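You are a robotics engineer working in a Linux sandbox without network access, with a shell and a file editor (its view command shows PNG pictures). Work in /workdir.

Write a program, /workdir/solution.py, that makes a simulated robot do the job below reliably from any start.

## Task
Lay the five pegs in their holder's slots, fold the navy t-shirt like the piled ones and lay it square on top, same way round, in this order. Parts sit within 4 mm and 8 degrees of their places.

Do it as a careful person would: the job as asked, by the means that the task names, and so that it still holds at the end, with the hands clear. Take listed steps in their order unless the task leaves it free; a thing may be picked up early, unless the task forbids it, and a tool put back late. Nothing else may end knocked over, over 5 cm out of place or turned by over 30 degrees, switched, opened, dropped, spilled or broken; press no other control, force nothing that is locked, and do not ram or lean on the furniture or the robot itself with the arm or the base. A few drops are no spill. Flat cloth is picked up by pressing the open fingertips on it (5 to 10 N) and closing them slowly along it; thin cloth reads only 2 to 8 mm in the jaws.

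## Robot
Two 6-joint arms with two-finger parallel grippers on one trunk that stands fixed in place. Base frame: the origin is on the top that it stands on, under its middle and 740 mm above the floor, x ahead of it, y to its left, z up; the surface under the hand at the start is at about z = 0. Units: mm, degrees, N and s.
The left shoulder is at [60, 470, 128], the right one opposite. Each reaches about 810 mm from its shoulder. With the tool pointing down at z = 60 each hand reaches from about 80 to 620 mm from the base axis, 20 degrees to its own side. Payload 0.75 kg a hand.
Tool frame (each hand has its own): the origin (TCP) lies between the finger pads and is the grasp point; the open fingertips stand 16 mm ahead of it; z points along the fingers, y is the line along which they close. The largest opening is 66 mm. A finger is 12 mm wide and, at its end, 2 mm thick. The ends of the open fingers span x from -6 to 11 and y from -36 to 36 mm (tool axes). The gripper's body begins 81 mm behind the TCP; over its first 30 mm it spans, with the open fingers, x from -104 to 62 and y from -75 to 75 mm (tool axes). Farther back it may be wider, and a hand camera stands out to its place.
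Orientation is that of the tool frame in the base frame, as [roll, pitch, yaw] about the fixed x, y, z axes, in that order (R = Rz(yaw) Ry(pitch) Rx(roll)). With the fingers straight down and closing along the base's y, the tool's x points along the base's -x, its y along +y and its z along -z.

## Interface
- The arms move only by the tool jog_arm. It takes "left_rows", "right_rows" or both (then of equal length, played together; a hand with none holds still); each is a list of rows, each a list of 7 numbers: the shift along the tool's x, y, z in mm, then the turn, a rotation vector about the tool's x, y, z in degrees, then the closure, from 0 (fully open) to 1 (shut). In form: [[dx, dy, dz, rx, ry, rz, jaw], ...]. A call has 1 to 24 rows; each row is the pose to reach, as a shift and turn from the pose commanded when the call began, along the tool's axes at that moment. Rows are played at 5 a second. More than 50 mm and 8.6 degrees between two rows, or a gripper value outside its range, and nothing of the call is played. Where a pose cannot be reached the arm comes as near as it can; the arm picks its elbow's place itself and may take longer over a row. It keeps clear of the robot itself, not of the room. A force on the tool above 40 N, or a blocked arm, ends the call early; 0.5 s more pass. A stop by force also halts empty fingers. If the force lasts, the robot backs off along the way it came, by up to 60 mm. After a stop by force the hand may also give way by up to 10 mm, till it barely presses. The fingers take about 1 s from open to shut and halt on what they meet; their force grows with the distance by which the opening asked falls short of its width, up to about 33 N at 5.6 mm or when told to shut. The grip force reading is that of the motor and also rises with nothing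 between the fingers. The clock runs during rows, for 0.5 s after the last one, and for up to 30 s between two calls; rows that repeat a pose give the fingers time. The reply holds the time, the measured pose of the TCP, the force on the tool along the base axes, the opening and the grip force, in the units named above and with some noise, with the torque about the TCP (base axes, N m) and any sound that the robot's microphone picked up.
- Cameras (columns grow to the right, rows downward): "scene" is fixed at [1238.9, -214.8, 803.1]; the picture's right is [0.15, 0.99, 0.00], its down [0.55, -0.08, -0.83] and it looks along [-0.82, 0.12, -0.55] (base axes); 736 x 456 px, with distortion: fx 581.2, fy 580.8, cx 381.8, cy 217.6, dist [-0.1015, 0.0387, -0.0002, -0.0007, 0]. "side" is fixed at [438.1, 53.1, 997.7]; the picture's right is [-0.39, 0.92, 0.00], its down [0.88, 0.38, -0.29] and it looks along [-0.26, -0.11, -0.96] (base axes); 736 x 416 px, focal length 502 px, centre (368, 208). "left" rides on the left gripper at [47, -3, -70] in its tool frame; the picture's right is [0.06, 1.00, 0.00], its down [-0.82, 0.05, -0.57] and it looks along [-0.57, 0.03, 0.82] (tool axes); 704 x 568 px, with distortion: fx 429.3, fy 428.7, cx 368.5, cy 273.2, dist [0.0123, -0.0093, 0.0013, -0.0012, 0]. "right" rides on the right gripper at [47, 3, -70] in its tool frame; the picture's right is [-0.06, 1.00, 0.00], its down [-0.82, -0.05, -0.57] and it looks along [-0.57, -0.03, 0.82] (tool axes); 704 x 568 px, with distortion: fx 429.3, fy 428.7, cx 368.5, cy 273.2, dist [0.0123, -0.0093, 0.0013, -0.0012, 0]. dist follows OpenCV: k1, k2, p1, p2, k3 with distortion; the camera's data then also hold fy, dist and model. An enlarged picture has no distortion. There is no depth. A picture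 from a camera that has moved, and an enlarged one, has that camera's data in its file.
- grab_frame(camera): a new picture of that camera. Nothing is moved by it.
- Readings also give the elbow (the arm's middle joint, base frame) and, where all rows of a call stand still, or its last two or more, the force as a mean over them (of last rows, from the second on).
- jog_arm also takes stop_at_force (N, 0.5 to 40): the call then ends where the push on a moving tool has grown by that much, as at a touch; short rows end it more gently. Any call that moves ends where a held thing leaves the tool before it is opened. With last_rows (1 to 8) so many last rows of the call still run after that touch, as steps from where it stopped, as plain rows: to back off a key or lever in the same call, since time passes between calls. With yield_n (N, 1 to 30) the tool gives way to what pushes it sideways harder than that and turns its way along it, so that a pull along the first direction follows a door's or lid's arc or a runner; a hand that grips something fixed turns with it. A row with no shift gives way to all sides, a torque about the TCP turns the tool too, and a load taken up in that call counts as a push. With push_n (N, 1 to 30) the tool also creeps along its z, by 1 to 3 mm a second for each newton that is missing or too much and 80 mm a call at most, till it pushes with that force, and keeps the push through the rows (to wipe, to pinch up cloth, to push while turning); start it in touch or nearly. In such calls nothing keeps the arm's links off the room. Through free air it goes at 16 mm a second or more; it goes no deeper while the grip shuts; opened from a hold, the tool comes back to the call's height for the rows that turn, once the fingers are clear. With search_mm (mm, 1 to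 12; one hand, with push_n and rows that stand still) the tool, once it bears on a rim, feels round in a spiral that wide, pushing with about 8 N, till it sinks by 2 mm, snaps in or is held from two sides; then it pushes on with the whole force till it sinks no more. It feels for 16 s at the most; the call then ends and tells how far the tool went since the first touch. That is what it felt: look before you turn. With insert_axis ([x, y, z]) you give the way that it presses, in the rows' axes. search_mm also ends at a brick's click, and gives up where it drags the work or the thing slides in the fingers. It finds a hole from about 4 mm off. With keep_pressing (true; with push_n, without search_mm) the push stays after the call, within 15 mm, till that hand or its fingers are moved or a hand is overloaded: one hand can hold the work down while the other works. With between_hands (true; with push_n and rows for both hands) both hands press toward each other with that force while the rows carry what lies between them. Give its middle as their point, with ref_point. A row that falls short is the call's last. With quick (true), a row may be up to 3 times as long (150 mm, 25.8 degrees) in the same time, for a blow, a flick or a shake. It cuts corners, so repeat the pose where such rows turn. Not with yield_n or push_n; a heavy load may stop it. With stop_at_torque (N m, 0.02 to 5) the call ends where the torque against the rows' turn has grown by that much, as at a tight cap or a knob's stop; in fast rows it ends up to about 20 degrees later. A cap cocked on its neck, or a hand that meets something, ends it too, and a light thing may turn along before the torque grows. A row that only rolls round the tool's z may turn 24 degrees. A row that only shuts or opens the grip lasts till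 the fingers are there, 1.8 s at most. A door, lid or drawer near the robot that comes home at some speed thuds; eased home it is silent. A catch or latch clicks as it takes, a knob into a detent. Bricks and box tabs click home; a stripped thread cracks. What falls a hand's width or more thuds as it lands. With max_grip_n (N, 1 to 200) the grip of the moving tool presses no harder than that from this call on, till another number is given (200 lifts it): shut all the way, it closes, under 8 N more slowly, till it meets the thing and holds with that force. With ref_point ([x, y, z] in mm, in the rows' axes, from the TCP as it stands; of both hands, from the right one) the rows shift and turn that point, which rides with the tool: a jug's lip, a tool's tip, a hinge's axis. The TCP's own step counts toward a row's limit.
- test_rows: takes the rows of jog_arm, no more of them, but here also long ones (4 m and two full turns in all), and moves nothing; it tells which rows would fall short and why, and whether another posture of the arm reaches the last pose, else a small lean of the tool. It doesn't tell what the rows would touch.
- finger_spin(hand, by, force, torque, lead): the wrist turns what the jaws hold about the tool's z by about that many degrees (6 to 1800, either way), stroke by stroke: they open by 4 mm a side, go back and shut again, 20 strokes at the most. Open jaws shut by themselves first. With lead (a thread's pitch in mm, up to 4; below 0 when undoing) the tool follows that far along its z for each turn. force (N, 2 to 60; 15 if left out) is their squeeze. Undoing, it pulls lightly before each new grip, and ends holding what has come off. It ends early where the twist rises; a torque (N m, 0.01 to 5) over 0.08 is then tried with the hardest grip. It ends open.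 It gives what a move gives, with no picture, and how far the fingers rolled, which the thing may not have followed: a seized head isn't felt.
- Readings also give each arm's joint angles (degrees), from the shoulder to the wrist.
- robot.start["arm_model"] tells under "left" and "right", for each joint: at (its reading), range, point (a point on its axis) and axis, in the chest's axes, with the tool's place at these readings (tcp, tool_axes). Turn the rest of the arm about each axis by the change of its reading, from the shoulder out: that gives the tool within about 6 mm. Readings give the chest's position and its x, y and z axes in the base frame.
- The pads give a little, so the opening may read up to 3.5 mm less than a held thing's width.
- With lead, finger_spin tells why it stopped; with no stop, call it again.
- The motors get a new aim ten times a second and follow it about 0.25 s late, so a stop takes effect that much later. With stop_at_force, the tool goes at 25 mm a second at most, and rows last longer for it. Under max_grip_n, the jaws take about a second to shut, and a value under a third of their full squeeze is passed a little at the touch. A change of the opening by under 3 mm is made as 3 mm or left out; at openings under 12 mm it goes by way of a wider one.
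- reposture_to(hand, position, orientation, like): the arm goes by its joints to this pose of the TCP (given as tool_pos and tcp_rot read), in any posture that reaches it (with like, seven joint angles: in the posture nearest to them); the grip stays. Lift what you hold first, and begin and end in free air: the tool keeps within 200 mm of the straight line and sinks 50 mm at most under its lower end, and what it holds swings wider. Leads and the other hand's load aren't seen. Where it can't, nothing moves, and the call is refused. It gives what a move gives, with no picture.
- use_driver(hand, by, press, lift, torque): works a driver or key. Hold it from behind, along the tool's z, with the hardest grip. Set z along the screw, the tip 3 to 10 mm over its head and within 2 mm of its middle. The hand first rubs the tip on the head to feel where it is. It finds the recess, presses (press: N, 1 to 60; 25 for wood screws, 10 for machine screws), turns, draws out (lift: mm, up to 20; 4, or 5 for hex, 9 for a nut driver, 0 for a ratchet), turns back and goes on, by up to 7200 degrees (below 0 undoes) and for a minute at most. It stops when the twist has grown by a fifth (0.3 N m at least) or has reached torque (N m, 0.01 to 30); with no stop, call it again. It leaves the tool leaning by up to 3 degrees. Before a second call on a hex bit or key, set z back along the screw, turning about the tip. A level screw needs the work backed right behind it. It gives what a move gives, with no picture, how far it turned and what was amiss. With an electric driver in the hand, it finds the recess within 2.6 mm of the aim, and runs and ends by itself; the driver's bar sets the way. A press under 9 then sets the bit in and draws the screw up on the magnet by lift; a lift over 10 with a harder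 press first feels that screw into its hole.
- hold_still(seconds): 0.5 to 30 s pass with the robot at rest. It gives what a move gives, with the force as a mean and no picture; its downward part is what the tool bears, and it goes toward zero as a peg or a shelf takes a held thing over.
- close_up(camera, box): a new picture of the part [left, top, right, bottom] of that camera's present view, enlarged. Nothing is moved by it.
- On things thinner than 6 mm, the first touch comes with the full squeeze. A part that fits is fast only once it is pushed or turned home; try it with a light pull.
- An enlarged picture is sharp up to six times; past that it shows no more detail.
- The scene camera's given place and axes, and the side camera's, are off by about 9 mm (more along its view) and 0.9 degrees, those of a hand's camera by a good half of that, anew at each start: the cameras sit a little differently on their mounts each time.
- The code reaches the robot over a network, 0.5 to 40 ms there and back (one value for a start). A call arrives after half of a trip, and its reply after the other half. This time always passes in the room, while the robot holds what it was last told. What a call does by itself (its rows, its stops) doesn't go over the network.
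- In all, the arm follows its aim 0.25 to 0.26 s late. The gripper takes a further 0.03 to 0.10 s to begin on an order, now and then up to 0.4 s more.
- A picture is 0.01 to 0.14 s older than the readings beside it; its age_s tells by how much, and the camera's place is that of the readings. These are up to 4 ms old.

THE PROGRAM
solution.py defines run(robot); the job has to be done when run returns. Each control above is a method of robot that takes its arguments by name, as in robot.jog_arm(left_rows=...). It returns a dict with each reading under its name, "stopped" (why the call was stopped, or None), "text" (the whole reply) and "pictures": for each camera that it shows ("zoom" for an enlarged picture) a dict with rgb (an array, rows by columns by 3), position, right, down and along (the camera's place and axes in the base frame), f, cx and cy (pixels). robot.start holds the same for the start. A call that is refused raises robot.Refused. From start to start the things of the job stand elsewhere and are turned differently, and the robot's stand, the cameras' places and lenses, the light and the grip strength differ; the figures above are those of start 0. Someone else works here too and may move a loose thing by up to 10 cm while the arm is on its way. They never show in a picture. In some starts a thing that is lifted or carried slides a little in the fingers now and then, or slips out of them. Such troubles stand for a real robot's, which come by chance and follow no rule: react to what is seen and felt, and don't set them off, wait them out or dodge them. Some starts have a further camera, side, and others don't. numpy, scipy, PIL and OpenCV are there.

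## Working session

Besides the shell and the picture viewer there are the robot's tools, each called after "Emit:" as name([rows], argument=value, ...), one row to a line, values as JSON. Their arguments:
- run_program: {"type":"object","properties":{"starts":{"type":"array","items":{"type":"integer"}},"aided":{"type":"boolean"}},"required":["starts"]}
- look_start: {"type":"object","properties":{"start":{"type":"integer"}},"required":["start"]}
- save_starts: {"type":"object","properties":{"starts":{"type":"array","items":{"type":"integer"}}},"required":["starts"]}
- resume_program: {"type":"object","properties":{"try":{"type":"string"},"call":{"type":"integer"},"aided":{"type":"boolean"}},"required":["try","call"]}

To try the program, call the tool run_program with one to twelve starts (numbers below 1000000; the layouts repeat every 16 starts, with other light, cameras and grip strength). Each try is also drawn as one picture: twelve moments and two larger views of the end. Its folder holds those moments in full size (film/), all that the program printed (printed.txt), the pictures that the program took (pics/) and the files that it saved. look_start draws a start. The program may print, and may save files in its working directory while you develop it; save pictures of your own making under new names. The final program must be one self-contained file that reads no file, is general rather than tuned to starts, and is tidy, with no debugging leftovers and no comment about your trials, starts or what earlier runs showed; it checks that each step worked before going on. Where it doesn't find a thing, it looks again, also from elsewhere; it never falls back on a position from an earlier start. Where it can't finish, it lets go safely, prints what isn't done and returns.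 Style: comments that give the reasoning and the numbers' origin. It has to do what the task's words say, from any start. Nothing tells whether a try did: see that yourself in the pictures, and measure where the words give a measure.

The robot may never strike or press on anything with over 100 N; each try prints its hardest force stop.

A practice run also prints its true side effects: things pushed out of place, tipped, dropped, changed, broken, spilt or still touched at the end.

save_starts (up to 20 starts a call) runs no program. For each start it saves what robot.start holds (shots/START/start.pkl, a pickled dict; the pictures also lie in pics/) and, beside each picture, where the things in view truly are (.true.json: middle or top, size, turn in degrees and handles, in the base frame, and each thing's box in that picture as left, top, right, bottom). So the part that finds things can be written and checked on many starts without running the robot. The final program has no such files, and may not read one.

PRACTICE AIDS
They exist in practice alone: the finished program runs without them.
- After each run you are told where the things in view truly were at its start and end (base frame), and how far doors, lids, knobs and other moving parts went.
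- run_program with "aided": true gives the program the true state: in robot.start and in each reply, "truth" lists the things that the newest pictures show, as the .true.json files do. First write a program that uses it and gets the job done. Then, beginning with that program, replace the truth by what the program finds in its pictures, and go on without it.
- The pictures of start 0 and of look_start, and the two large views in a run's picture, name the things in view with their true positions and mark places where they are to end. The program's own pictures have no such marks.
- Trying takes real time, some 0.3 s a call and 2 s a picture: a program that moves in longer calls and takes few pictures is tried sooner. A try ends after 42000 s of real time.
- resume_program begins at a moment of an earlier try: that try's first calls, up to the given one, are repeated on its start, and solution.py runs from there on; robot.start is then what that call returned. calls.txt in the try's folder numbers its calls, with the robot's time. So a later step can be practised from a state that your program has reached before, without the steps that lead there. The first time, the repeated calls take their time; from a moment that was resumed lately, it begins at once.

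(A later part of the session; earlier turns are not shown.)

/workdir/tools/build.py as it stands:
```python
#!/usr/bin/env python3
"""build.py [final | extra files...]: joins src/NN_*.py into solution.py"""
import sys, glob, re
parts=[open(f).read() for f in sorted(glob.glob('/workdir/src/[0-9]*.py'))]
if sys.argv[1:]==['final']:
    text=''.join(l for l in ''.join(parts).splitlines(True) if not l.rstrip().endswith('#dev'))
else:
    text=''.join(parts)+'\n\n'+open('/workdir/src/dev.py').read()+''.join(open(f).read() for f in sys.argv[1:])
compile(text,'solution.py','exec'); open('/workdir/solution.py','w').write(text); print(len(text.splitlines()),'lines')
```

```bash
cd /workdir && for s in 17 20 21 22; do echo "=== $s"; sed -n '/DONE room/,/DONE down/p' runs/065_start$s/log.txt | grep -E "length|pinch|corner|chord|PRINT|!!" | sed 's/array//g; s/  */ /g' | cut -c1-190; sed -n '/DONE down/,$p' runs/065_start$s/log.txt | awk '/slide pile/{p=1; print; next} /slide holder|corner|CHECK|slot|DONE/{p=0} p&&/stroke/{print; k=0; next} p&&/t=/{ if($0~/ l tip/ && $0 !~ /tip=\[ *[-0-9.]+ +[-0-9.]+ +(1[0-9][0-9]|[2-9][0-9][0-9]|[4-9][0-9])\./) print}' | sed 's/  */ /g; s/w=[0-9]* //; s/stopped in.*hand): //' | cut -c1-135; done
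```

```text
=== 17
PRINT the right hand cannot reach the shirt
 slide pile [391.5 606.2] -4.3 324 TRUE (389,606,-3) (380,617,-6)
 stroke 3 [363.8 498.3] -24
 t=377.2 #234 n=2 l tip=[427. 741.3 7.9] miss=[ 0.1 -1.6 -0.6] F=[0.5 0.6 1.8] w=65.8
 t=380.1 #235 n=12 l tip=[432.1 595.3 12.3] miss=[ 1.2 10. 3.8] F=[4.8 6. 5.4] w=66.0
 slide pile [372.3 501.6] -18.5 185 TRUE (370,502,-17) (363,510,-20)
 stroke 2 [359.2 506.5] -23
 t=391.4 #240 n=2 l tip=[506.7 412.6 8.1] miss=[ 1.6 -0.5 -0.4] F=[ 1.2 -0.6 1.4] w=65.8
 t=392.4 #241 n=2 l tip=[458. 419.3 6. ] miss=[ 2.4 -1.6 -2.5] F=[ 6.4 -1.7 -2.2] w=65.8
 slide pile [366.6 504. ] -18.3 185 TRUE (364,505,-17) (357,513,-20)
 slide pile [366.5 504.3] -18.3 104 TRUE (364,505,-17) (357,513,-20)
 stroke 1 [387.5 599.8] -6
 t=406.0 #248 n=2 l tip=[339.8 367.1 7.2] miss=[ 1.1 0. -1.3] F=[0.4 0.8 2.4] w=65.8
 t=408.7 #249 n=11 l tip=[393.5 490.2 7.2] miss=[ 1.5 -1.4 -1.3] F=[-2.9 -0.1 0.1] w=65.8
 slide pile [387.9 596.3] -9.9 14 TRUE (385,596,-9) (376,609,-12)
 stroke 1 [389.8 610.2] -6
 t=421.8 #254 n=2 l tip=[404.6 452.8 8.2] miss=[-0.5 0.6 -0.3] F=[0. 0.2 2. ] w=65.8
 t=422.8 #255 n=2 l tip=[420.3 497.1 8.7] miss=[-0.4 -2.5 0.2] F=[-3.1 0.2 0.2] w=65.8
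 slide pile [389.6 604.7] -8.1 7 TRUE (386,605,-7) (377,617,-10)
=== 20
 pinch [('right', 4.8, ([316.2, 77.5, 23.2]), ([0.8, 3.5]), 24)]
 length 378.0 TRUE [[391, 120, 372], [373, 168, 474], [350, 201, 431], [349, 135, 289]] [336, 166, 418] 0.1 top 639.0
 corner left [330. -10.] [ 284.1 -183.6] TRUE [[331, -230, 2], [367, -216, 78], [358, -173, 34], [307, -242, 1]] [332, -201, 32] 0.1 top 279.0
 corner left [ 284.1 -183.6] [ 279.2 -183.5] TRUE [[331, -230, 2], [367, -216, 78], [358, -173, 34], [307, -242, 1]] [332, -201, 32] 0.1 top 280.0
 pinch [('left', 1.8, ([ 287.4, -198.2, 10.9]), ([ 5.4, -6.2]), 32)]
 chord 233.87138197316125
 length 570.0 TRUE [[276, -161, 186], [350, -198, 145], [311, -78, 316], [263, -95, 448]] [329, -118, 584] 0.11 top 623.0
 corner right [330. 10.] [352. 55.2] TRUE [[295, 125, 2], [353, 52, 2], [300, 353, 42], [259, 314, 179]] [327, 354, 306] 0.19 top 358.0
 pinch [('right', 5.3, ([350. , 112. , 10.7]), ([4., 6.]), 24)]
 chord 388.4776960290473
 length 570.0 TRUE [[348, 86, 397], [319, 121, 548], [372, 90, 315], [287, 105, 164]] [383, 170, 229] 0.11 top 627.0
 corner left [330. -10.] [299.5 -89.3] TRUE [[326, -326, 104], [311, -372, 306], [361, -297, 12], [285, -159, 5]] [393, -155, 2] 0.19 top 349.0
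 corner left [299.5 -89.3] [300.2 -89.2] TRUE [[326, -327, 104], [311, -372, 306], [361, -297, 12], [285, -159, 5]] [393, -155, 2] 0.19 top 349.0
 pinch [('left', 4.4, ([ 311.8, -108.9, 7.8]), ([ 1.8, -6.9]), 24)]
 chord 396.092500736327
 slide pile [315.6 416.2] -1.8 126 TRUE (309,418,0) (299,423,-3)
 stroke 3 [307.4 318.6] -8
 t=444.1 #250 n=2 l tip=[328.6 554.8 9.6] miss=[ 0.2 -0.1 1.1] F=[1.3 0.9 1.2] w=64.9
 t=446.9 #251 n=11 l tip=[332.7 430.6 13.5] miss=[2.6 7.1 5. ] F=[2. 5. 4.2] w=64.9
 slide pile [315.9 321.9] -2.0 42 TRUE (310,323,-1) (302,331,-3)
 stroke 1 [316.9 335.9] -6
 t=459.2 #256 n=2 l tip=[268.2 186.7 9.2] miss=[-1.1 2.2 0.7] F=[ 1.3 -0.6 0.9] w=64.9
 t=460.1 #257 n=2 l tip=[263.3 235.8 8. ] miss=[-0.6 1.7 -0.5] F=[ 2.7 -4.7 -1.3] w=64.9
 slide pile [317.5 339.6] -9.8 37 TRUE (311,341,-9) (302,353,-10)
 stroke 3 [314.6 325.9] -14
 t=472.4 #262 n=2 l tip=[381.8 471.1 10.4] miss=[-0.5 1.6 1.9] F=[0.8 1.1 1.9] w=64.9
 t=473.5 #263 n=2 l tip=[381. 422.2 10.1] miss=[-0. 2.5 1.6] F=[-3.7 0.6 0.3] w=64.9
 slide pile [315.7 325.9] -12.2 19 TRUE (309,328,-11) (300,340,-13)
 slide pile [315.6 326.1] -12.3 76 TRUE (309,328,-11) (300,340,-13)
 stroke 3 [311.3 298.5] -6
 t=488.4 #270 n=2 l tip=[311.1 471.7 9.9] miss=[-1.4 2.6 1.4] F=[0.4 0. 0.7] w=64.9
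 t=489.5 #271 n=3 l tip=[290.5 412.3 9.8] miss=[2.1 4.1 1.3] F=[2.4 3.5 1.7] w=64.9
 slide pile [314. 300.9] -2.3 57 TRUE (308,303,-1) (298,306,-2)
 stroke 2 [258.3 296.6] 11
 t=501.6 #276 n=2 l tip=[469.7 329.9 8.4] miss=[ 0.4 1.8 -0.1] F=[ 0.8 -0.3 1.1] w=64.9
 t=503.2 #277 n=5 l tip=[372.3 353.8 8.5] miss=[ 0.8 0.9 -0. ] F=[ 4.7 -1.2 -1.7] w=64.9
 slide pile [261.7 306.6] 6.2 11 TRUE (255,308,8) (241,303,7)
=== 21
 pinch [('right', 6.8, ([293. , 167.6, 31.2]), ([-0.5, 4.2]), 28)]
 length 286.0 TRUE [[374, 120, 389], [409, 137, 473], [373, 204, 455], [370, 152, 361]] [356, 174, 499] 0.1 top 641.0
 corner left [330. -10.] [360.5 -85.5] TRUE [[358, -179, 1], [388, -153, 21], [363, -76, 5], [305, -83, 3]] [354, -121, 50] 0.11 top 228.0
 corner left [360.5 -85.5] [360.3 -85.3] TRUE [[358, -179, 1], [388, -153, 21], [363, -76, 5], [305, -83, 3]] [354, -121, 50] 0.11 top 228.0
 pinch [('left', 4.5, ([ 351.5, -104.9, 10.5]), ([ 5.5, -6.9]), 24)]
 chord 191.89683881654716
 length 462.0 TRUE [[391, -78, 219], [402, -153, 274], [339, -118, 592], [311, -105, 581]] [337, -152, 582] 0.09 top 625.0
 corner right [330. 10.] [326.4 97.2] TRUE [[380, 175, 2], [425, 224, 3], [324, 304, 277], [291, 319, 269]] [341, 257, 241] 0.13 top 301.0
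 corner right [326.4 97.2] [327.2 97.2] TRUE [[380, 175, 2], [425, 224, 3], [324, 304, 277], [291, 319, 268]] [341, 257, 241] 0.13 top 301.0
 pinch [('right', 6.5, ([330.2, 130.6, 12.9]), ([4.2, 8.6]), 24)]
 chord 317.82191947018407
 length 442.0 TRUE [[360, 105, 581], [400, 89, 530], [334, 171, 235], [247, 161, 279]] [385, 152, 269] 0.1 top 629.0
 corner left [330. -10.] [347.1 -43.2] TRUE [[372, -296, 241], [405, -308, 184], [318, -77, 1], [272, -158, 1]] [362, -55, 7] 0.19 top 308.0
 pinch [('left', 4.8, ([354.2, -59.1, 6.2]), ([ 4.2, -5.1]), 24)]
 chord 350.56542803611046
 length 570.0 TRUE [[318, -187, 215], [397, -120, 145], [317, -70, 379], [281, -132, 479]] [345, -118, 603] 0.09 top 624.0
 corner right [330. 10.] [365.5 119. ] TRUE [[285, 152, 2], [366, 123, 2], [331, 384, 93], [279, 339, 202]] [333, 336, 324] 0.19 top 347.0
 corner right [365.5 119. ] [365.5 119. ] TRUE [[285, 152, 2], [366, 123, 2], [332, 385, 93], [279, 340, 202]] [333, 336, 324] 0.19 top 347.0
 pinch [('right', 7.0, ([377.1, 140. , 16.3]), ([1.1, 6. ]), 32)]
 chord 372.9970736072672
 slide pile [356.6 445. ] 5.0 189 TRUE (352,448,6) (338,451,4)
 stroke 3 [345.4 292.1] -13
 t=507.2 #301 n=2 l tip=[359.4 584.8 6.6] miss=[-1.7 -0.1 -1.9] F=[0.5 0.3 1.2] w=64.2
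 t=511.4 #302 n=18 l tip=[395.2 401.9 12.8] miss=[8.7 9.6 4.3] F=[-2.1 4.4 6.2] w=64.5
 slide pile [364.1 296.9] -7.0 31 TRUE (362,301,-5) (354,313,-8)
 stroke 3 [359.9 269.3] -10
 t=523.7 #307 n=2 l tip=[395.3 435.2 6.8] miss=[-2.3 2.4 -1.7] F=[1.1 0.5 2. ] w=64.2
 t=524.8 #308 n=3 l tip=[400.8 377.8 10.5] miss=[5.3 6.3 2. ] F=[-4.1 2.6 4.6] w=64.5
 slide pile [364.6 271.8] -8.6 6 TRUE (363,276,-7) (355,289,-10)
 slide pile [364.6 271.5] -8.6 172 TRUE (363,276,-7) (355,289,-10)
 stroke 2 [350.7 273.3] -6
 t=538.5 #315 n=2 l tip=[521.2 277.8 5.5] miss=[ 0.7 4.4 -3. ] F=[ 1.5 -1.3 1.4] w=64.2
 t=539.2 #316 n=1 l tip=[523.5 273.1 11. ] miss=[ 3. -0.2 2.5] F=[-7.6 3.2 -0.2] w=64.2
 t=540.1 #317 n=1 l tip=[521.4 272.4 7.4] miss=[ 0.8 -1. -1.1] F=[ 5.9 -2. -0.9] w=64.2
 t=541.2 #318 n=3 l tip=[476.6 284.6 7.4] miss=[ 2. -0.7 -1.1] F=[ 8.7 -3.3 -1.4] w=64.2
 slide pile [355.6 275.1] -7.6 168 TRUE (354,278,-6) (347,290,-9)
 stroke 1 [363.1 442.7] 2
 t=553.2 #323 n=2 l tip=[345. 139. 4.4] miss=[-0.5 2.8 -4.1] F=[ 0. -0.8 1. ] w=64.2
 t=553.9 #324 n=1 l tip=[344.8 138.7 5.3] miss=[-0.7 2.5 -3.2] F=[-0.4 1.7 -1.6] w=64.2
 t=554.6 #325 n=1 l tip=[346.3 137.3 7.7] miss=[ 0.8 1.1 -0.8] F=[-0.6 1.4 -1.3] w=64.2
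 t=559.0 #326 n=19 l tip=[379.7 334.3 10.7] miss=[ 3.6 -1.9 2.2] F=[ 3.4 -3.5 -1.1] w=64.2
 slide pile [367.1 441.7] -0.3 14 TRUE (363,445,1) (354,449,-2)
 stroke 2 [353.1 441.3] 4
 t=571.1 #331 n=2 l tip=[523.4 482. 11.5] miss=[ 2. -0.5 3. ] F=[-2.5 -0.3 1.1] w=64.2
 t=571.8 #332 n=1 l tip=[521.6 482.1 6.2] miss=[ 0.2 -0.4 -2.3] F=[ 9.4 0.2 -1.6] w=64.2
 t=572.5 #333 n=1 l tip=[521.3 482.1 8.5] miss=[-0.1 -0.4 -0. ] F=[ 8.2 0.2 -0.9] w=64.2
 t=573.4 #334 n=2 l tip=[473.3 493.5 7.8] miss=[ 1.3 2.4 -0.7] F=[ 7.1 1.3 -1.7] w=64.2
 slide pile [355.6 440.4] 0.1 10 TRUE (351,444,1) (342,447,-1)
=== 22
PRINT the right hand cannot reach the shirt
 slide pile [370.2 623.5] 12.5 393 TRUE (371,622,14) (358,620,11)
 stroke 1 [364.6 679.1] -1
 t=345.4 #213 n=2 l tip=[367.2 481.9 8.2] miss=[-0.4 1.3 -0.3] F=[ 1.8 -0.3 1.9] w=66.0
 t=347.0 #214 n=5 l tip=[329.5 572. 7.8] miss=[ 0.1 -0.7 -0.7] F=[ 2.8 -0.7 -1.6] w=66.0
 slide pile [364.7 679. ] -4.9 378 TRUE (365,677,-4) (354,684,-6)
 stroke 3 [342.2 569.5] -18
 t=359.9 #219 n=2 l tip=[391.4 816.8 7.5] miss=[-1.7 0.7 -1. ] F=[0. 0.2 1.8] w=66.0
 t=362.8 #220 n=12 l tip=[390. 673.4 9.3] miss=[-1.6 7.5 0.8] F=[3.6 4.9 1. ] w=66.0
 slide pile [346.5 576. ] -13.9 253 TRUE (347,575,-13) (336,584,-15)
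 stroke 1 [350.3 589.5] -17
 t=375.1 #225 n=2 l tip=[277.6 449.9 7.2] miss=[-3. 0.8 -1.3] F=[ 0.2 -0.2 1.8] w=66.0
 t=376.0 #226 n=2 l tip=[283.9 495.5 7.9] miss=[-2.7 -1.8 -0.6] F=[ 2.2 -2.3 -0.7] w=66.0
 slide pile [349. 589.3] -20.5 252 TRUE (349,588,-20) (339,593,-22)
 stroke 3 [339.5 562.9] -19
 t=388.6 #231 n=2 l tip=[388.2 721.6 8.1] miss=[-1.8 -0.8 -0.4] F=[0.3 0.1 1. ] w=66.0
 t=389.7 #232 n=3 l tip=[365.1 667. 6.6] miss=[-1.2 0.1 -1.9] F=[ 3.3 3.9 -1.5] w=66.0
 slide pile [338.8 562.7] -15.2 235 TRUE (340,562,-14) (329,570,-16)
 slide pile [338.9 562.7] -15.3 89 TRUE (340,562,-14) (329,570,-16)
 stroke 1 [364.1 686. ] -8
 t=404.1 #239 n=2 l tip=[309.5 426.1 6.2] miss=[-0.7 -0.3 -2.3] F=[ 0.2 -0.7 1.5] w=66.0
 t=404.8 #240 n=1 l tip=[311.6 427.1 8.3] miss=[ 1.4 0.7 -0.2] F=[-1.1 0.4 -3.4] w=66.0
 t=407.9 #241 n=13 l tip=[357.7 578.2 8.5] miss=[-0.3 -0.6 -0. ] F=[-3.8 -1.4 0.8] w=66.0
 slide pile [363.5 685.5] -11.1 79 TRUE (364,684,-10) (354,696,-12)
 stroke 3 [362.8 615.9] 10
 t=421.0 #246 n=2 l tip=[348.5 829.7 10.4] miss=[-0.9 -0.3 1.9] F=[1.2 1. 1. ] w=66.0
 t=422.8 #247 n=6 l tip=[301.2 716.5 8.9] miss=[-2.1 2.3 0.4] F=[2.3 5.3 0.4] w=66.0
 slide pile [363.9 618.4] 12.0 4 TRUE (365,617,13) (352,609,11)
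```

```bash
cd /workdir && ls && wc -l src/*.py && python3 tools/build.py && python3 tools/lint.py
```

```text
__pycache__
exp
pics
runs
shots
solution.py
src
src_bak_053
src_bak_055
src_bak_057
src_bak_064
start0
tools
v
    89 src/10_geometry.py
   297 src/20_arm.py
   373 src/30_sight.py
   241 src/40_calibration.py
   371 src/50_pegs.py
   162 src/60_cloth_sight.py
   221 src/70_slide.py
   542 src/80_shirt.py
    26 src/90_run.py
   110 src/dev.py
  2432 total
2434 lines
```

```bash
cd /workdir && cat src/80_shirt.py
```

```text
# --------------------------------------------------------------------- shirt

def cloth_grip(arm, place, yaw, opening, lean=24, z=0.0):
    """The step for a pinch. Leaning fingers raise a thicker ridge than upright ones."""
    for angle in sorted(range(-20, 52, 2), key=lambda angle: abs(angle - lean)):
        if all(arm.reaches(tool_pose(at_height(place, z + above), yaw, angle * toward(yaw)))
               for above in (-8, 40)):
            return step(at_height(place, z), yaw, angle * toward(yaw), opening)
    raise Setback(f"the {arm.name} hand cannot reach the shirt")


def arch(start, end, height, z_end, legs=6):
    """Steps along a half ellipse between two places, which turns a flap of cloth over."""
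    turns = np.linspace(0, np.pi, legs + 1)[1:]
    return [step(at_height(start[:2] + (end[:2] - start[:2]) * (1 - np.cos(turn)) / 2,
                           max(height * np.sin(turn), z_end))) for turn in turns]


class ClothHands:
    """Pinching, carrying and letting go of cloth."""

    def __init__(self, cell):
        self.cell, self.hands, self.eyes = cell, cell.hands, cell.eyes

    def look_from(self, steps, z=4.0):
        """A chart from these hands' cameras; the scene camera fills in what they miss."""
        self.hands.move({arm: [self.cell.rise_step(arm, 90), pose_step, step(rows=2)]
                         for arm, pose_step in steps.items()}, stride=46)
        return Chart([self.eyes.look(name) for name in [arm.name for arm in steps] + ["scene"]], z)

    def survey_step(self, arm, lean=0):
        return step((335, arm.side * 225, 360), -90 * arm.side, (0, -arm.side * lean), FULL_OPENING)

    def survey(self, z=4.0, lean=0):
        """The middle of the table, each side edge of the shirt from the hand that faces it.

        Upright the hands see out to the sleeves; leaning they see all of the midline.
        """
        return self.look_from({arm: self.survey_step(arm, lean) for arm in self.hands.both}, z)

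    def come_down(self, grips, high=60):
        """Bring the fingertips from above to where they nearly touch the cloth."""
        def above(arm, height):
            return dict(grips[arm], tip=grips[arm]["tip"] + (0, 0, height))
        self.hands.move({arm: [self.cell.rise_step(arm, high), above(arm, high), above(arm, 16)]
                         for arm in grips}, stride=46)
        self.hands.move({arm: [above(arm, 7)] for arm in grips})

    def wipe(self, grips, ends):
        """Press the fingertips on the cloth and slide it, till they are at these places."""
        self.come_down(grips)
        rows = max(norm(ends[arm] - arm.tip[:2]) for arm in grips) / 12
        self.hands.press({arm: [step(rows=3), step(at_height(ends[arm], arm.aim["tip"][2]), rows=rows)]
                          for arm in grips}, 5)
        self.hands.move({arm: [step(arm.tip + (0, 0, 70))] for arm in grips})

    def pinch(self, grips, least=1.5):
        """Press the open fingertips on the cloth and close them; True once all hold some.

        One layer reads 2 mm in the jaws, and less than that slips out.
        """
        for high in (60, 30, 30):
            self.come_down(grips, high)
            # Closing by 10 mm a row is slow enough to gather the cloth.
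            rows = np.ceil((max(grip["opening"] for grip in grips.values()) - 16) / 10.5)
            self.hands.press({arm: [step(rows=2), step(opening=16, rows=rows)] for arm in grips}, 7)
            self.hands.move({arm: [step(opening=0, rows=2)] for arm in grips})
            log("  pinch", [(arm.name, arm.width, arm.tip, arm.tip[:2] - grip["tip"][:2], round(norm(grip["lean"]))) for arm, grip in grips.items()])  #dev
            grips = {arm: dict(grip, opening=min(grip["opening"] + 6, 60))
                     for arm, grip in grips.items() if arm.width < least}
            if not grips:
                return True
            self.hands.move({arm: [step(arm.aim["tip"] + (0, 0, 6), opening=grip["opening"], rows=3)]
                             for arm, grip in grips.items()})
        return False

    def take_corner(self, arm, place, way, yaw, z=0.0):
        """Pinch the corner that lies farthest along a heading, from about this yaw.

        place is where to look for it first. Returns how far from it the hand holds the cloth.
        """
        for _ in range(6):
            chart = self.look_from({arm: self.over_corner(arm, place, yaw)}, z + 4)
            expected, place = place, utmost(chart.cloth(), way)
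            log("  corner", arm.name, expected, place, truth_shirt())  #dev
            if norm(place - expected) < 60:  # or else it is looked at again from nearer
                self.pinch({arm: cloth_grip(arm, *chart.grip_near(place, yaw, 46), 46, z=z)})
                if self.holds(arm):
                    return norm(arm.tip[:2] - place)
        raise Setback("a corner of the shirt cannot be picked up")

    def over_corner(self, arm, place, yaw):
        target = place + 25 * toward(yaw)
        for distance in (170, 230, 300):
            pose_step = vantage(arm, target, distance, wrap(yaw - arm.bearing(target)))
            if pose_step:
                return pose_step
        return step(at_height(place, 170), yaw, (0, 0), FULL_OPENING)

    def holds(self, arm):
        return arm.aim["opening"] < 1 and arm.width > 0.6

    def carry(self, paths, stride=40.0, **options):
        """Move with the cloth, and make sure that it comes along."""
        if not (self.hands.move(paths, stride, **options) and all(map(self.holds, paths))):
            raise Setback("the shirt slipped out of the fingers")

    def lay(self, paths, stride=40.0):
        """The same for a path that ends on the table, where a slip does no harm."""
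        if not self.hands.move(paths, stride) and any(
                norm(arm.tip - path[-1]["tip"]) > 60 for arm, path in paths.items()):
            raise Setback("the shirt slipped out of the fingers")

    def release(self, *arms, sweep=(0, 0, 0)):
        """Open the fingers, brush the pinched ridge over by sweep, and rise."""
        self.hands.move({arm: [step(opening=30 if any(sweep) else 44, rows=3),
                               step(arm.aim["tip"] + sweep, rows=3 if any(sweep) else 1),
                               step(arm.aim["tip"] + sweep + (0, 0, 70))] for arm in arms})

    def abreast(self, pose, span, lean, *legs):
        """Paths for both hands, facing each other across a pose's x axis.

        lean is along that axis and toward each other. A leg is x, z and, for a pause, rows.
        """
        return {arm: [step(carry(pose, (x, arm.side * span / 2, z)), yaw_of(pose) - 90 * arm.side,
                           pose[:2, :2] @ (lean[0], -arm.side * lean[1]), rows=max(rows, default=1))
                      for x, z, *rows in legs] for arm in self.hands.both}


class ShirtJob:
    """Spreads the shirt face down midway between the arms, folds it and stacks it.

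    Cloth keeps its shape only between two hands, and the pile lies where only the left
    one reaches. So the pile is slid nearer for the stacking, and slid back afterwards.
    """

    HALF_WIDTH, LENGTH = 98.0, 228.0  # a piled shirt has 107 and 244; folds relax outward
    CLEAR = 297.0  # a sleeve reaches 260 mm from the middle
    HEM = 82.0  # of the spread shirt, which just fits between the pole and the table's edge

    def __init__(self, cell, holder_pose):
        self.cell, self.hands, self.cloth = cell, cell.hands, ClothHands(cell)
        self.left, self.right = cell.left, cell.right
        self.chart = self.cloth.survey()
        table = self.chart.table()
        self.front = Chart.PLACES[table][:, 0].max()
        log("table", self.front, Chart.PLACES[table][:, 1].min())  #dev
        self.pile = Pile(cell, table)
        self.holder = Holder(cell, table, holder_pose)
        self.frame = None  # of the spread shirt, as for SHIRT_OUTLINE
        self.lead = (self.right, -90)  # which hand starts the spreading, at which end of the shirt

    def run(self):
        """True once a look shows the folded shirt square on the pile."""
        for _ in range(12):
            try:
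                self.make_room()
                dev_stage(self, "room")  #dev
                self.spread()
                dev_stage(self, "spread")  #dev
                self.fold_sides()
                dev_stage(self, "sides")  #dev
                self.fold_in_half()
                dev_stage(self, "half")  #dev
                self.fetch_pile()
                dev_stage(self, "fetch")  #dev
                self.stack()
                dev_stage(self, "stack")  #dev
                self.check_stack()
                return True
            except Setback as setback:
                print("Shirt:", setback)
                self.put_down()
                self.chart = self.cloth.survey()
                if dev_stage(self, "bad"): return False  #dev
        return False

    def put_down(self):
        """Trail what is still held onto the middle of the table, each side toward its own arm."""
        holding = [arm for arm in (self.right, self.left) if self.cloth.holds(arm)][:1]
        for arm in self.hands.both:
            if arm not in holding:
                self.cloth.release(arm)
                self.cell.rest(arm)
        for arm in holding:
            self.hands.go(arm, self.cell.rise_step(arm, 200),
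                          step((330, -120 * arm.side, 560), -60 * arm.side, (0, 0)),
                          step((330, 170 * arm.side, 70)), stride=46)
            self.cloth.release(arm)

    def make_room(self):
        self.cell.rest(self.left)
        self.holder.slide(lambda corners: corners.imag.max(-1) + self.CLEAR, self.chart.shirt)
        if self.pile.pose is None:
            self.pile.locate()

    # ---- spreading

    def spread(self):
        """Lay the shirt flat and face down.

        The lowest point of a hanging shirt is a corner. So the hands take it by turns,
        until the shirt has its full length between them.
        """
        (arm, way), self.lead = self.lead, (self.right, -90)
        if norm(utmost(self.chart.cloth(), way) - arm.shoulder[:2]) > 700:
            self.hand_over(self.hands.other(arm), way)
            way = 90 * arm.side
        bites = {arm: self.take_utmost(arm, way)}
        for _ in range(6):
            self.trail(arm)
            arm = self.hands.other(arm)
            bites[arm] = self.cloth.take_corner(arm, np.array([330.0, -10 * arm.side]),
                                                90 * arm.side, -90 * arm.side)
            log("  chord", norm(self.left.tip - self.right.tip))  #dev
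            if norm(self.left.tip - self.right.tip) > 395:  # some 430 for a whole diagonal
                break
        self.lay_out(self.find_sleeves(bites))
        if self.lies_face_up():
            self.hand_over(self.left, 90)  # with the sleeves in the other hands it lands face down
            raise Setback("the shirt lies face up")

    def take_utmost(self, arm, way):
        """Pinch what sticks out farthest along a heading, with the camera clear of the heap."""
        corner = utmost(self.chart.cloth(), way)
        self.cell.rest(self.hands.other(arm))
        yaw = arm.bearing(corner)
        if norm(corner - arm.shoulder[:2]) < 600:
            yaw += np.clip(wrap(way + 180 - yaw), -70, 70)
        on_pile = np.all(np.abs(within(self.pile.pose, corner)) < Pile.HALF + 50)
        return self.cloth.take_corner(arm, corner, way, yaw, Pile.TOP * on_pile)

    def hand_over(self, arm, way):
        """Bring what lies farthest along a heading to the other hand's side."""
        self.take_utmost(arm, way)
        self.cloth.carry({arm: [self.cell.rise_step(arm, 120),
                                step((330, 200 * arm.side, 350), -60 * arm.side, (0, 0)),
                                step((330, 250 * arm.side, 560)), step((330, -150 * arm.side, 50))]},
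                         stride=46)
        self.cloth.release(arm)
        self.chart = self.cloth.survey()

    def trail(self, arm):
        """Hang the shirt from one hand and trail it down, its lowest corner toward the other."""
        other, side = self.hands.other(arm), arm.side
        if self.cloth.holds(other):
            self.cloth.release(other)
            self.cell.rest(other)
        self.cloth.carry({arm: [
            self.cell.rise_step(arm, 120), step((330, -60 * side, 350), -60 * side, (0, 0)),
            step((330, -120 * side, 600)), step(rows=2)]}, stride=46)
        # It hangs some 530 mm long from a corner, and less from a fold. Its end follows the
        # hand half a second late, and has to be under way when it touches, or it crumples.
        length = 600 - self.hanging(330)[:, 0].min()
        log("  length", length, truth_shirt())  #dev
        scale = 1 if length > 470 else max(length / 530, 0.55)
        self.cloth.carry({arm: [step((330, 0, 550 * scale), rows=4),
                                step((330, 335 * side * scale, 330 * scale), lean=(0, -50 * side),
                                     rows=11 * scale)]}, stride=46)
        self.pile.cover = None

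        def in_the_way(corners):
            return self.CLEAR - corners.imag.min(-1)
        if arm is self.right and in_the_way(self.pile.corners(*Slider.numbers(self.pile.pose))) > 12:
            self.pile.slide(in_the_way, Chart([self.cell.eyes.look("scene")]).shirt)

    def hanging(self, x):
        """The places, as z and y, that the shirt covers where it hangs at this x."""
        return Chart([self.cell.eyes.look("scene")], 0, frame((x, 0, 0), (0, -90, 0))).cloth()

    def find_sleeves(self, bites, done=()):
        """Regrip until the shirt hangs by both sleeves. Returns the span of the hands.

        Held by a sleeve and the opposite hem corner and laid toward the robot, the shirt
        shows its other sleeve, always with the same face up. Each hand takes its sleeve in
        that way; then neither sleeve is twisted, and the collar hangs on the far side.
        """
        for _ in range(8):
            span = np.clip(528 - sum(bites.values()), 430, 485)  # 528 from cuff to cuff
            log("  span", span, bites.values())  #dev
            free = self.hang_between(span)
            if free:
                self.lay(span + 25, (480, 400), (480, 380, 4), (170, 50))  # the diagonal is longer
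                self.check_unrolled()
                corner, done = (np.array([460.0, 120 * free.side]), 35, -115), {*done, free}
            else:
                free = next((arm for arm in self.hands.both if arm not in done), None)
                if not free:
                    return span
                self.lay(span, (190, 385), (240, 340), (470, 150), (480, 50))
                corner = (np.array([210.0, 165 * free.side]), 135, -90)
            self.cloth.release(free)
            place, way, yaw = corner
            bites[free] = self.cloth.take_corner(free, place, way * free.side, yaw * free.side)
        raise Setback("the shirt's sleeves are not to be found")

    def check_unrolled(self):
        """A shirt that is wound round the line between the hands lands short of x = 460.

        No regrip along that line unwinds it, but hanging by its loose end does. A sleeve
        lands on its own hand's side, and a hem corner a little across the middle.
        """
        x, y = utmost(Chart([self.cell.eyes.look("scene")]).cloth(), 0)
        log("  loose end", x, y, truth_shirt())  #dev
        if x < 420:
            self.cloth.release(*self.hands.both)
            self.lead = (self.left if (y > 0) == (abs(y) > 100) else self.right, 0)
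            raise Setback("the shirt hangs rolled up")

    def lay(self, span, *legs):
        """Carry the shirt between the hands, midway between the arms."""
        self.cloth.carry(self.cloth.abreast(np.eye(4), span, (0, 30), *legs), stride=43)

    def hang_between(self, span):
        """Stretch the shirt between the hands. Returns the hand that has a hem corner, if any."""
        x, z = 250, 420  # the hem hangs 370 mm below the sleeves
        self.cloth.carry({arm: [step(arm.tip + (0, 0, 40))] for arm in self.hands.both})
        self.lay(span, (x + 40, z), (x, z), (x, z, 2))
        # From both sleeves it is 340 mm wide down to the hem, and seems less while it swings.
        # From a diagonal it tapers toward the free sleeve, on the side of the hem corner.
        for _ in range(2):
            self.lay(span, (x, z, 2))
            places = self.hanging(x)
            heights = places[:, 0] - places[:, 0].min()
            width = np.mean([(heights == height).sum() for height in (40, 50, 60)]) * Chart.CELL
            log("HANG", round(width), utmost(places, 180), truth_shirt())  #dev
            if width > 270:
                return None
            if width < 230:
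                break
        return self.left if places[heights < 30, 1].mean() > 0 else self.right

    def lay_out(self, span):
        """Lay the shirt away from the robot, hem first, and draw it smooth from both ends.

        The collar hangs 130 mm below the hands. They go no farther once it touches, or it
        would be overrun; that leaves a pleat across the chest.
        """
        self.lay(span, (72, 420), (72, 420, 3), (72, 372), (112, 330), (380, 135), (365, 25))
        self.cloth.release(*self.hands.both)
        self.chart = self.cloth.survey()
        log("LAID", truth_shirt())  #dev
        for _ in range(3):
            self.draw_by_shoulders()
            self.draw_by_hem()
            self.frame = flat((self.HEM + 485, 0), 0)
            misfit = self.misfit(SHIRT_OUTLINE, lean=0)
            if misfit < 10:
                return
            if misfit > 40:  # more than a pleat
                break
        raise Setback("the shirt does not lie flat")

    def draw_by_shoulders(self):
        """Just beyond the table's edge, a collar that is tucked under falls out.

        The cuffs have to stay 35 mm short of that edge, lest the whole shirt slide off.
        """
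        self.frame, cuffs = np.eye(4), max(utmost(self.chart.cloth(), way)[0] for way in (90, -90))
        held = self.take({arm: self.border(np.array([300.0, 85 * arm.side]), 0) + (-9, 6 * arm.side)
                          for arm in self.hands.both}, (-90, 90), 36, lean=30)
        end = self.front + min(10, *(x - cuffs - 35 for x, _ in held.values()))
        log("  cuffs", cuffs, held.values(), end)  #dev
        self.cloth.lay({arm: [step((x + 25, y, 50)), step((end, y + 3 * arm.side, 65)), step(rows=2),
                              step((end, y + 3 * arm.side, 16))]
                        for arm, (x, y) in held.items()}, stride=28)
        self.cloth.release(*self.hands.both)

    def draw_by_hem(self):
        """Slide the shirt back onto the table, square and midway between the arms."""
        places = self.cloth.survey().cloth()
        log("DRAWN", truth_shirt())  #dev
        corners = {arm: utmost(places, 140 * arm.side) + (21, -23 * arm.side)
                   for arm in self.hands.both}
        span = norm(corners[self.left] - corners[self.right]) + 16  # leaning fingers drift inward
        self.cloth.wipe({arm: cloth_grip(arm, place, -90 * arm.side, 16, 20)
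                         for arm, place in corners.items()},
                        {arm: np.array([self.HEM + 18, arm.side * span / 2]) for arm in corners})

    def lies_face_up(self):
        """The edge of the front neckline shows as a dark line from beyond the collar."""
        collar = self.frame @ frame((0, 0, 3))
        darkness = []
        for arm in self.hands.both:
            pose_step = vantage(arm, placed(collar, (-30, 0)), 200, -80 * arm.side)
            view = self.cell.view_from(arm, pose_step or self.cloth.survey_step(arm, 11))
            darkness.append(neckline(view, collar))
            log("FACE", arm.name, view.pose[:3, 3], darkness[-1])  #dev
            self.hands.go(arm, self.cloth.survey_step(arm), stride=46)
        return np.mean(darkness) > 0.05

    def misfit(self, outline, lean=11):
        """Find the shirt's frame anew. Returns how near nine tenths of its edge are to an outline."""
        self.chart = self.cloth.survey(6 if lean else 4, lean)
        edge = self.chart.edge(self.chart.shirt, self.chart.known)
        if len(edge) < 80:
            raise Setback("the shirt is not to be seen")
        self.frame, misses = fit_outline(edge, outline, [self.frame])
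        log("CHECK", self.frame[:2, 3], round(yaw_of(self.frame), 1), np.percentile(misses, [50, 80, 90, 100]), truth_shirt())  #dev
        return np.percentile(misses, 90)

    # ---- folding; places are in the shirt's frame

    def border(self, place, way):
        """Where the cloth ends, going from a place along a heading."""
        places = within(self.frame @ flat(place, way), self.chart.cloth())
        along = places[np.abs(places[:, 1]) < 4, 0]
        return place + along.max(initial=0) * toward(way)

    def take(self, places, yaws, opening, lean=24, z=0.0, least=1.5):
        """Pinch at each hand's place. Returns the places at which they have the cloth."""
        grips = {arm: cloth_grip(arm, placed(self.frame, place), yaw_of(self.frame) + yaw,
                                 opening, lean, z) for (arm, place), yaw in zip(places.items(), yaws)}
        if not self.cloth.pinch(grips, least):
            raise Setback("the shirt's edge cannot be picked up")
        return {arm: within(self.frame, arm.tip) for arm in places}

    def turn_in(self, arm, edge, flat_edge, yaw, bite, height, z_end, sweep):
        """Turn a side edge over, so that the fold runs at a piled shirt's half width.

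        It goes to the mirror image of flat_edge. One finger comes down 9 mm outside the edge
        and the other bite inside it; they slide some 6 mm forward as they press.
        """
        side = arm.side
        self.take({arm: edge - (0, side * (bite - 9) / 2) - 6 * toward(yaw)}, [yaw], bite + 9,
                  least=0.8)
        end = placed(self.frame, flat_edge * (1, -1) + (0, side * (2 * self.HALF_WIDTH + bite)))
        self.cloth.lay({arm: arch(arm.tip, end, height, z_end)}, stride=28)
        self.cloth.release(arm, sweep=-side * sweep * self.frame[:3, 1])
        self.hands.go(arm, self.cloth.survey_step(arm), stride=46)

    def cuffs(self):
        places = within(self.frame, self.chart.cloth())
        return {arm: utmost(places, 80 * arm.side) - (7, 0) for arm in self.hands.both}

    def fold_sides(self):
        """The hem corners go first, since a sleeve that is turned in curls its hem corner."""
        flat_cuffs = self.cuffs()
        hem = self.border(np.array([-400.0, 0]), 180)[0]
        for arm in self.hands.both:
            edge = self.border(np.array([hem + 24, 0]), 90 * arm.side) - (10, 0)
            log("  hem corner", edge)  #dev
            # Going 16 mm toward the collar spares the side seam from dragging the sleeve.
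            self.turn_in(arm, edge, edge + (16, 0), 180, 26, 70, 14, 36)
        self.chart = self.cloth.survey()
        cuffs = self.cuffs()
        log("  cuffs", flat_cuffs.values(), cuffs.values(), truth_shirt())  #dev
        for arm, z_end, sweep in ((self.right, 14, 36), (self.left, 22, 30)):
            self.turn_in(arm, cuffs[arm], flat_cuffs[arm], 0, 34, 105, z_end, sweep)
        if self.misfit(self.folded(473)) > 12:
            raise Setback("the shirt's sides are not folded straight")

    def end_grips(self, x, from_end, from_side):
        """Places in both corners of the end that lies toward the robot from x."""
        ends = {arm: self.border(np.array([x, 70.0 * arm.side]), 180) for arm in self.hands.both}
        return {arm: self.border(end + (25, 0), 90 * arm.side) - (25 - from_end, from_side * arm.side)
                for arm, end in ends.items()}

    def fold_in_half(self):
        """Lay the hem over onto the collar.

        The pinch curls the hem back. Kept taut both ways and let go in the air, the curl
        springs open, and reaches 45 mm beyond the fingers.
        """
        held = self.take(self.end_grips(-400, 10, 8), (-90, 90), 40, lean=28, least=2.2)
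        log("  held", held.values())  #dev
        start, span = np.mean(list(held.values()), axis=0), norm(self.left.tip - self.right.tip)
        legs = [leg["tip"][::2] for leg in arch(start, np.array([-27.0, 0]), 215, 32, 8)]
        self.cloth.lay(self.cloth.abreast(self.frame, span + 20, (-20, 42), *legs), stride=35)
        self.cloth.release(*self.hands.both, sweep=20 * self.frame[:3, 0])
        self.check_packet()

    def check_packet(self):
        if self.misfit(self.folded(self.LENGTH)) > 15:
            raise Setback("the shirt is not folded square")

    def folded(self, length):
        """The shirt's outline with its sides turned in; it tapers a little toward the hem."""
        width = self.HALF_WIDTH + 6
        return mirrored([(-10, 20), (0, 56), (-25, width), (-length, width - length / 25)])

    # ---- stacking

    def out_of_reach(self, corners):
        """By how much a pile with these corners misses a place where both hands can work."""
        near, far = corners[..., 2], corners[..., 3]
        misses = (abs(far - number(self.right.shoulder)) - 735,  # the right arm's reach, leaning
                  175 - near.real,  # room for the right hand beside the pole
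                  3 * (np.abs(np.angle(far - near, deg=True) + 8) - 15))
        return sum(np.maximum(miss, 0) for miss in misses)

    def fetch_pile(self):
        self.cell.rest(self.right)
        if self.pile.slide(self.out_of_reach, self.chart.shirt) > 40:
            raise Setback("the pile cannot be brought within reach of both hands")
        self.check_packet()

    def stack(self):
        """Lift the packet by its fold and lay it collar first on the pile, which turns it over."""
        grips = self.end_grips(-150, 12, 14)
        held = self.take(grips, (-90, 90), 46, lean=20, z=3, least=3)
        middle, span = np.mean(list(held.values()), axis=0), norm(self.left.tip - self.right.tip) + 16
        length = 12 - np.mean([x for x, _ in grips.values()])
        log("  held", held.values(), length, span)  #dev
        # Going toward the collar as it rises peels the packet off the table.
        lift = self.cloth.abreast(self.frame @ flat(middle, 0), span, (0, 20),
                                  (25, 90), (90, 200), (110, 280), (60, 320))
        # Legs from the collar's place, as shares of what hangs below the fingers. They follow
        # the curve of a chain that is as taut as the friction of its laid part allows.
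        collar = self.pile.pose @ flat((-length / 2, middle[1]), 0, Pile.TOP)
        shares = np.array([(-0.07, 1.2), (-0.07, 1.03), (0.13, 0.92), (0.38, 0.76), (0.62, 0.55),
                           (0.84, 0.31), (0.95, 0.16)])
        above, *legs = shares * (length - 18)
        hang = self.cloth.abreast(collar, span, (0, 20), above, (*above, 3))
        self.cloth.carry({arm: lift[arm] + hang[arm] for arm in held}, stride=35)
        dev_snap("scene")  #dev
        self.cloth.lay(self.cloth.abreast(collar, span, (-25, 30), *legs), stride=28)
        dev_zoom((*self.pile.pose[:2, 3], 50))  #dev
        self.cloth.release(*self.hands.both, sweep=20 * collar[:3, 0])

    def check_stack(self):
        """The task allows 25 mm in size and at the edges, and 15 mm for what sticks out."""
        self.cell.rest(self.right)
        edge = self.pile.learn_cover()
        # With the corners of its collar a piled shirt reaches 9 mm farther than its outline.
        misses = np.array([edge.min(0), edge.max(0)]) - np.outer((-1, 1), Pile.HALF) + (9, 0)
        sticks_out = max(bulge(edge, way) for way in (0, 90, -90))
        log("STACK", misses.ravel(), misses[1] - misses[0], sticks_out, truth_shirt(), truth_of(self.pile), truth_box())  #dev
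        dev_zoom((*self.pile.pose[:2, 3], 50))  #dev
        if max(np.abs(misses).max(), np.abs(misses[1] - misses[0]).max()) > 25 or sticks_out > 15:
            raise Setback("the shirt does not lie square on the pile")

    def tidy(self):
        """Slide back what was slid aside. Returns the names of what is not back."""
        missing = []
        for slider in (self.pile, self.holder):
            self.cell.rest(self.hands.other(slider.arm))
            if not slider.slide_home():
                missing.append(slider.NAME)
        return missing
```

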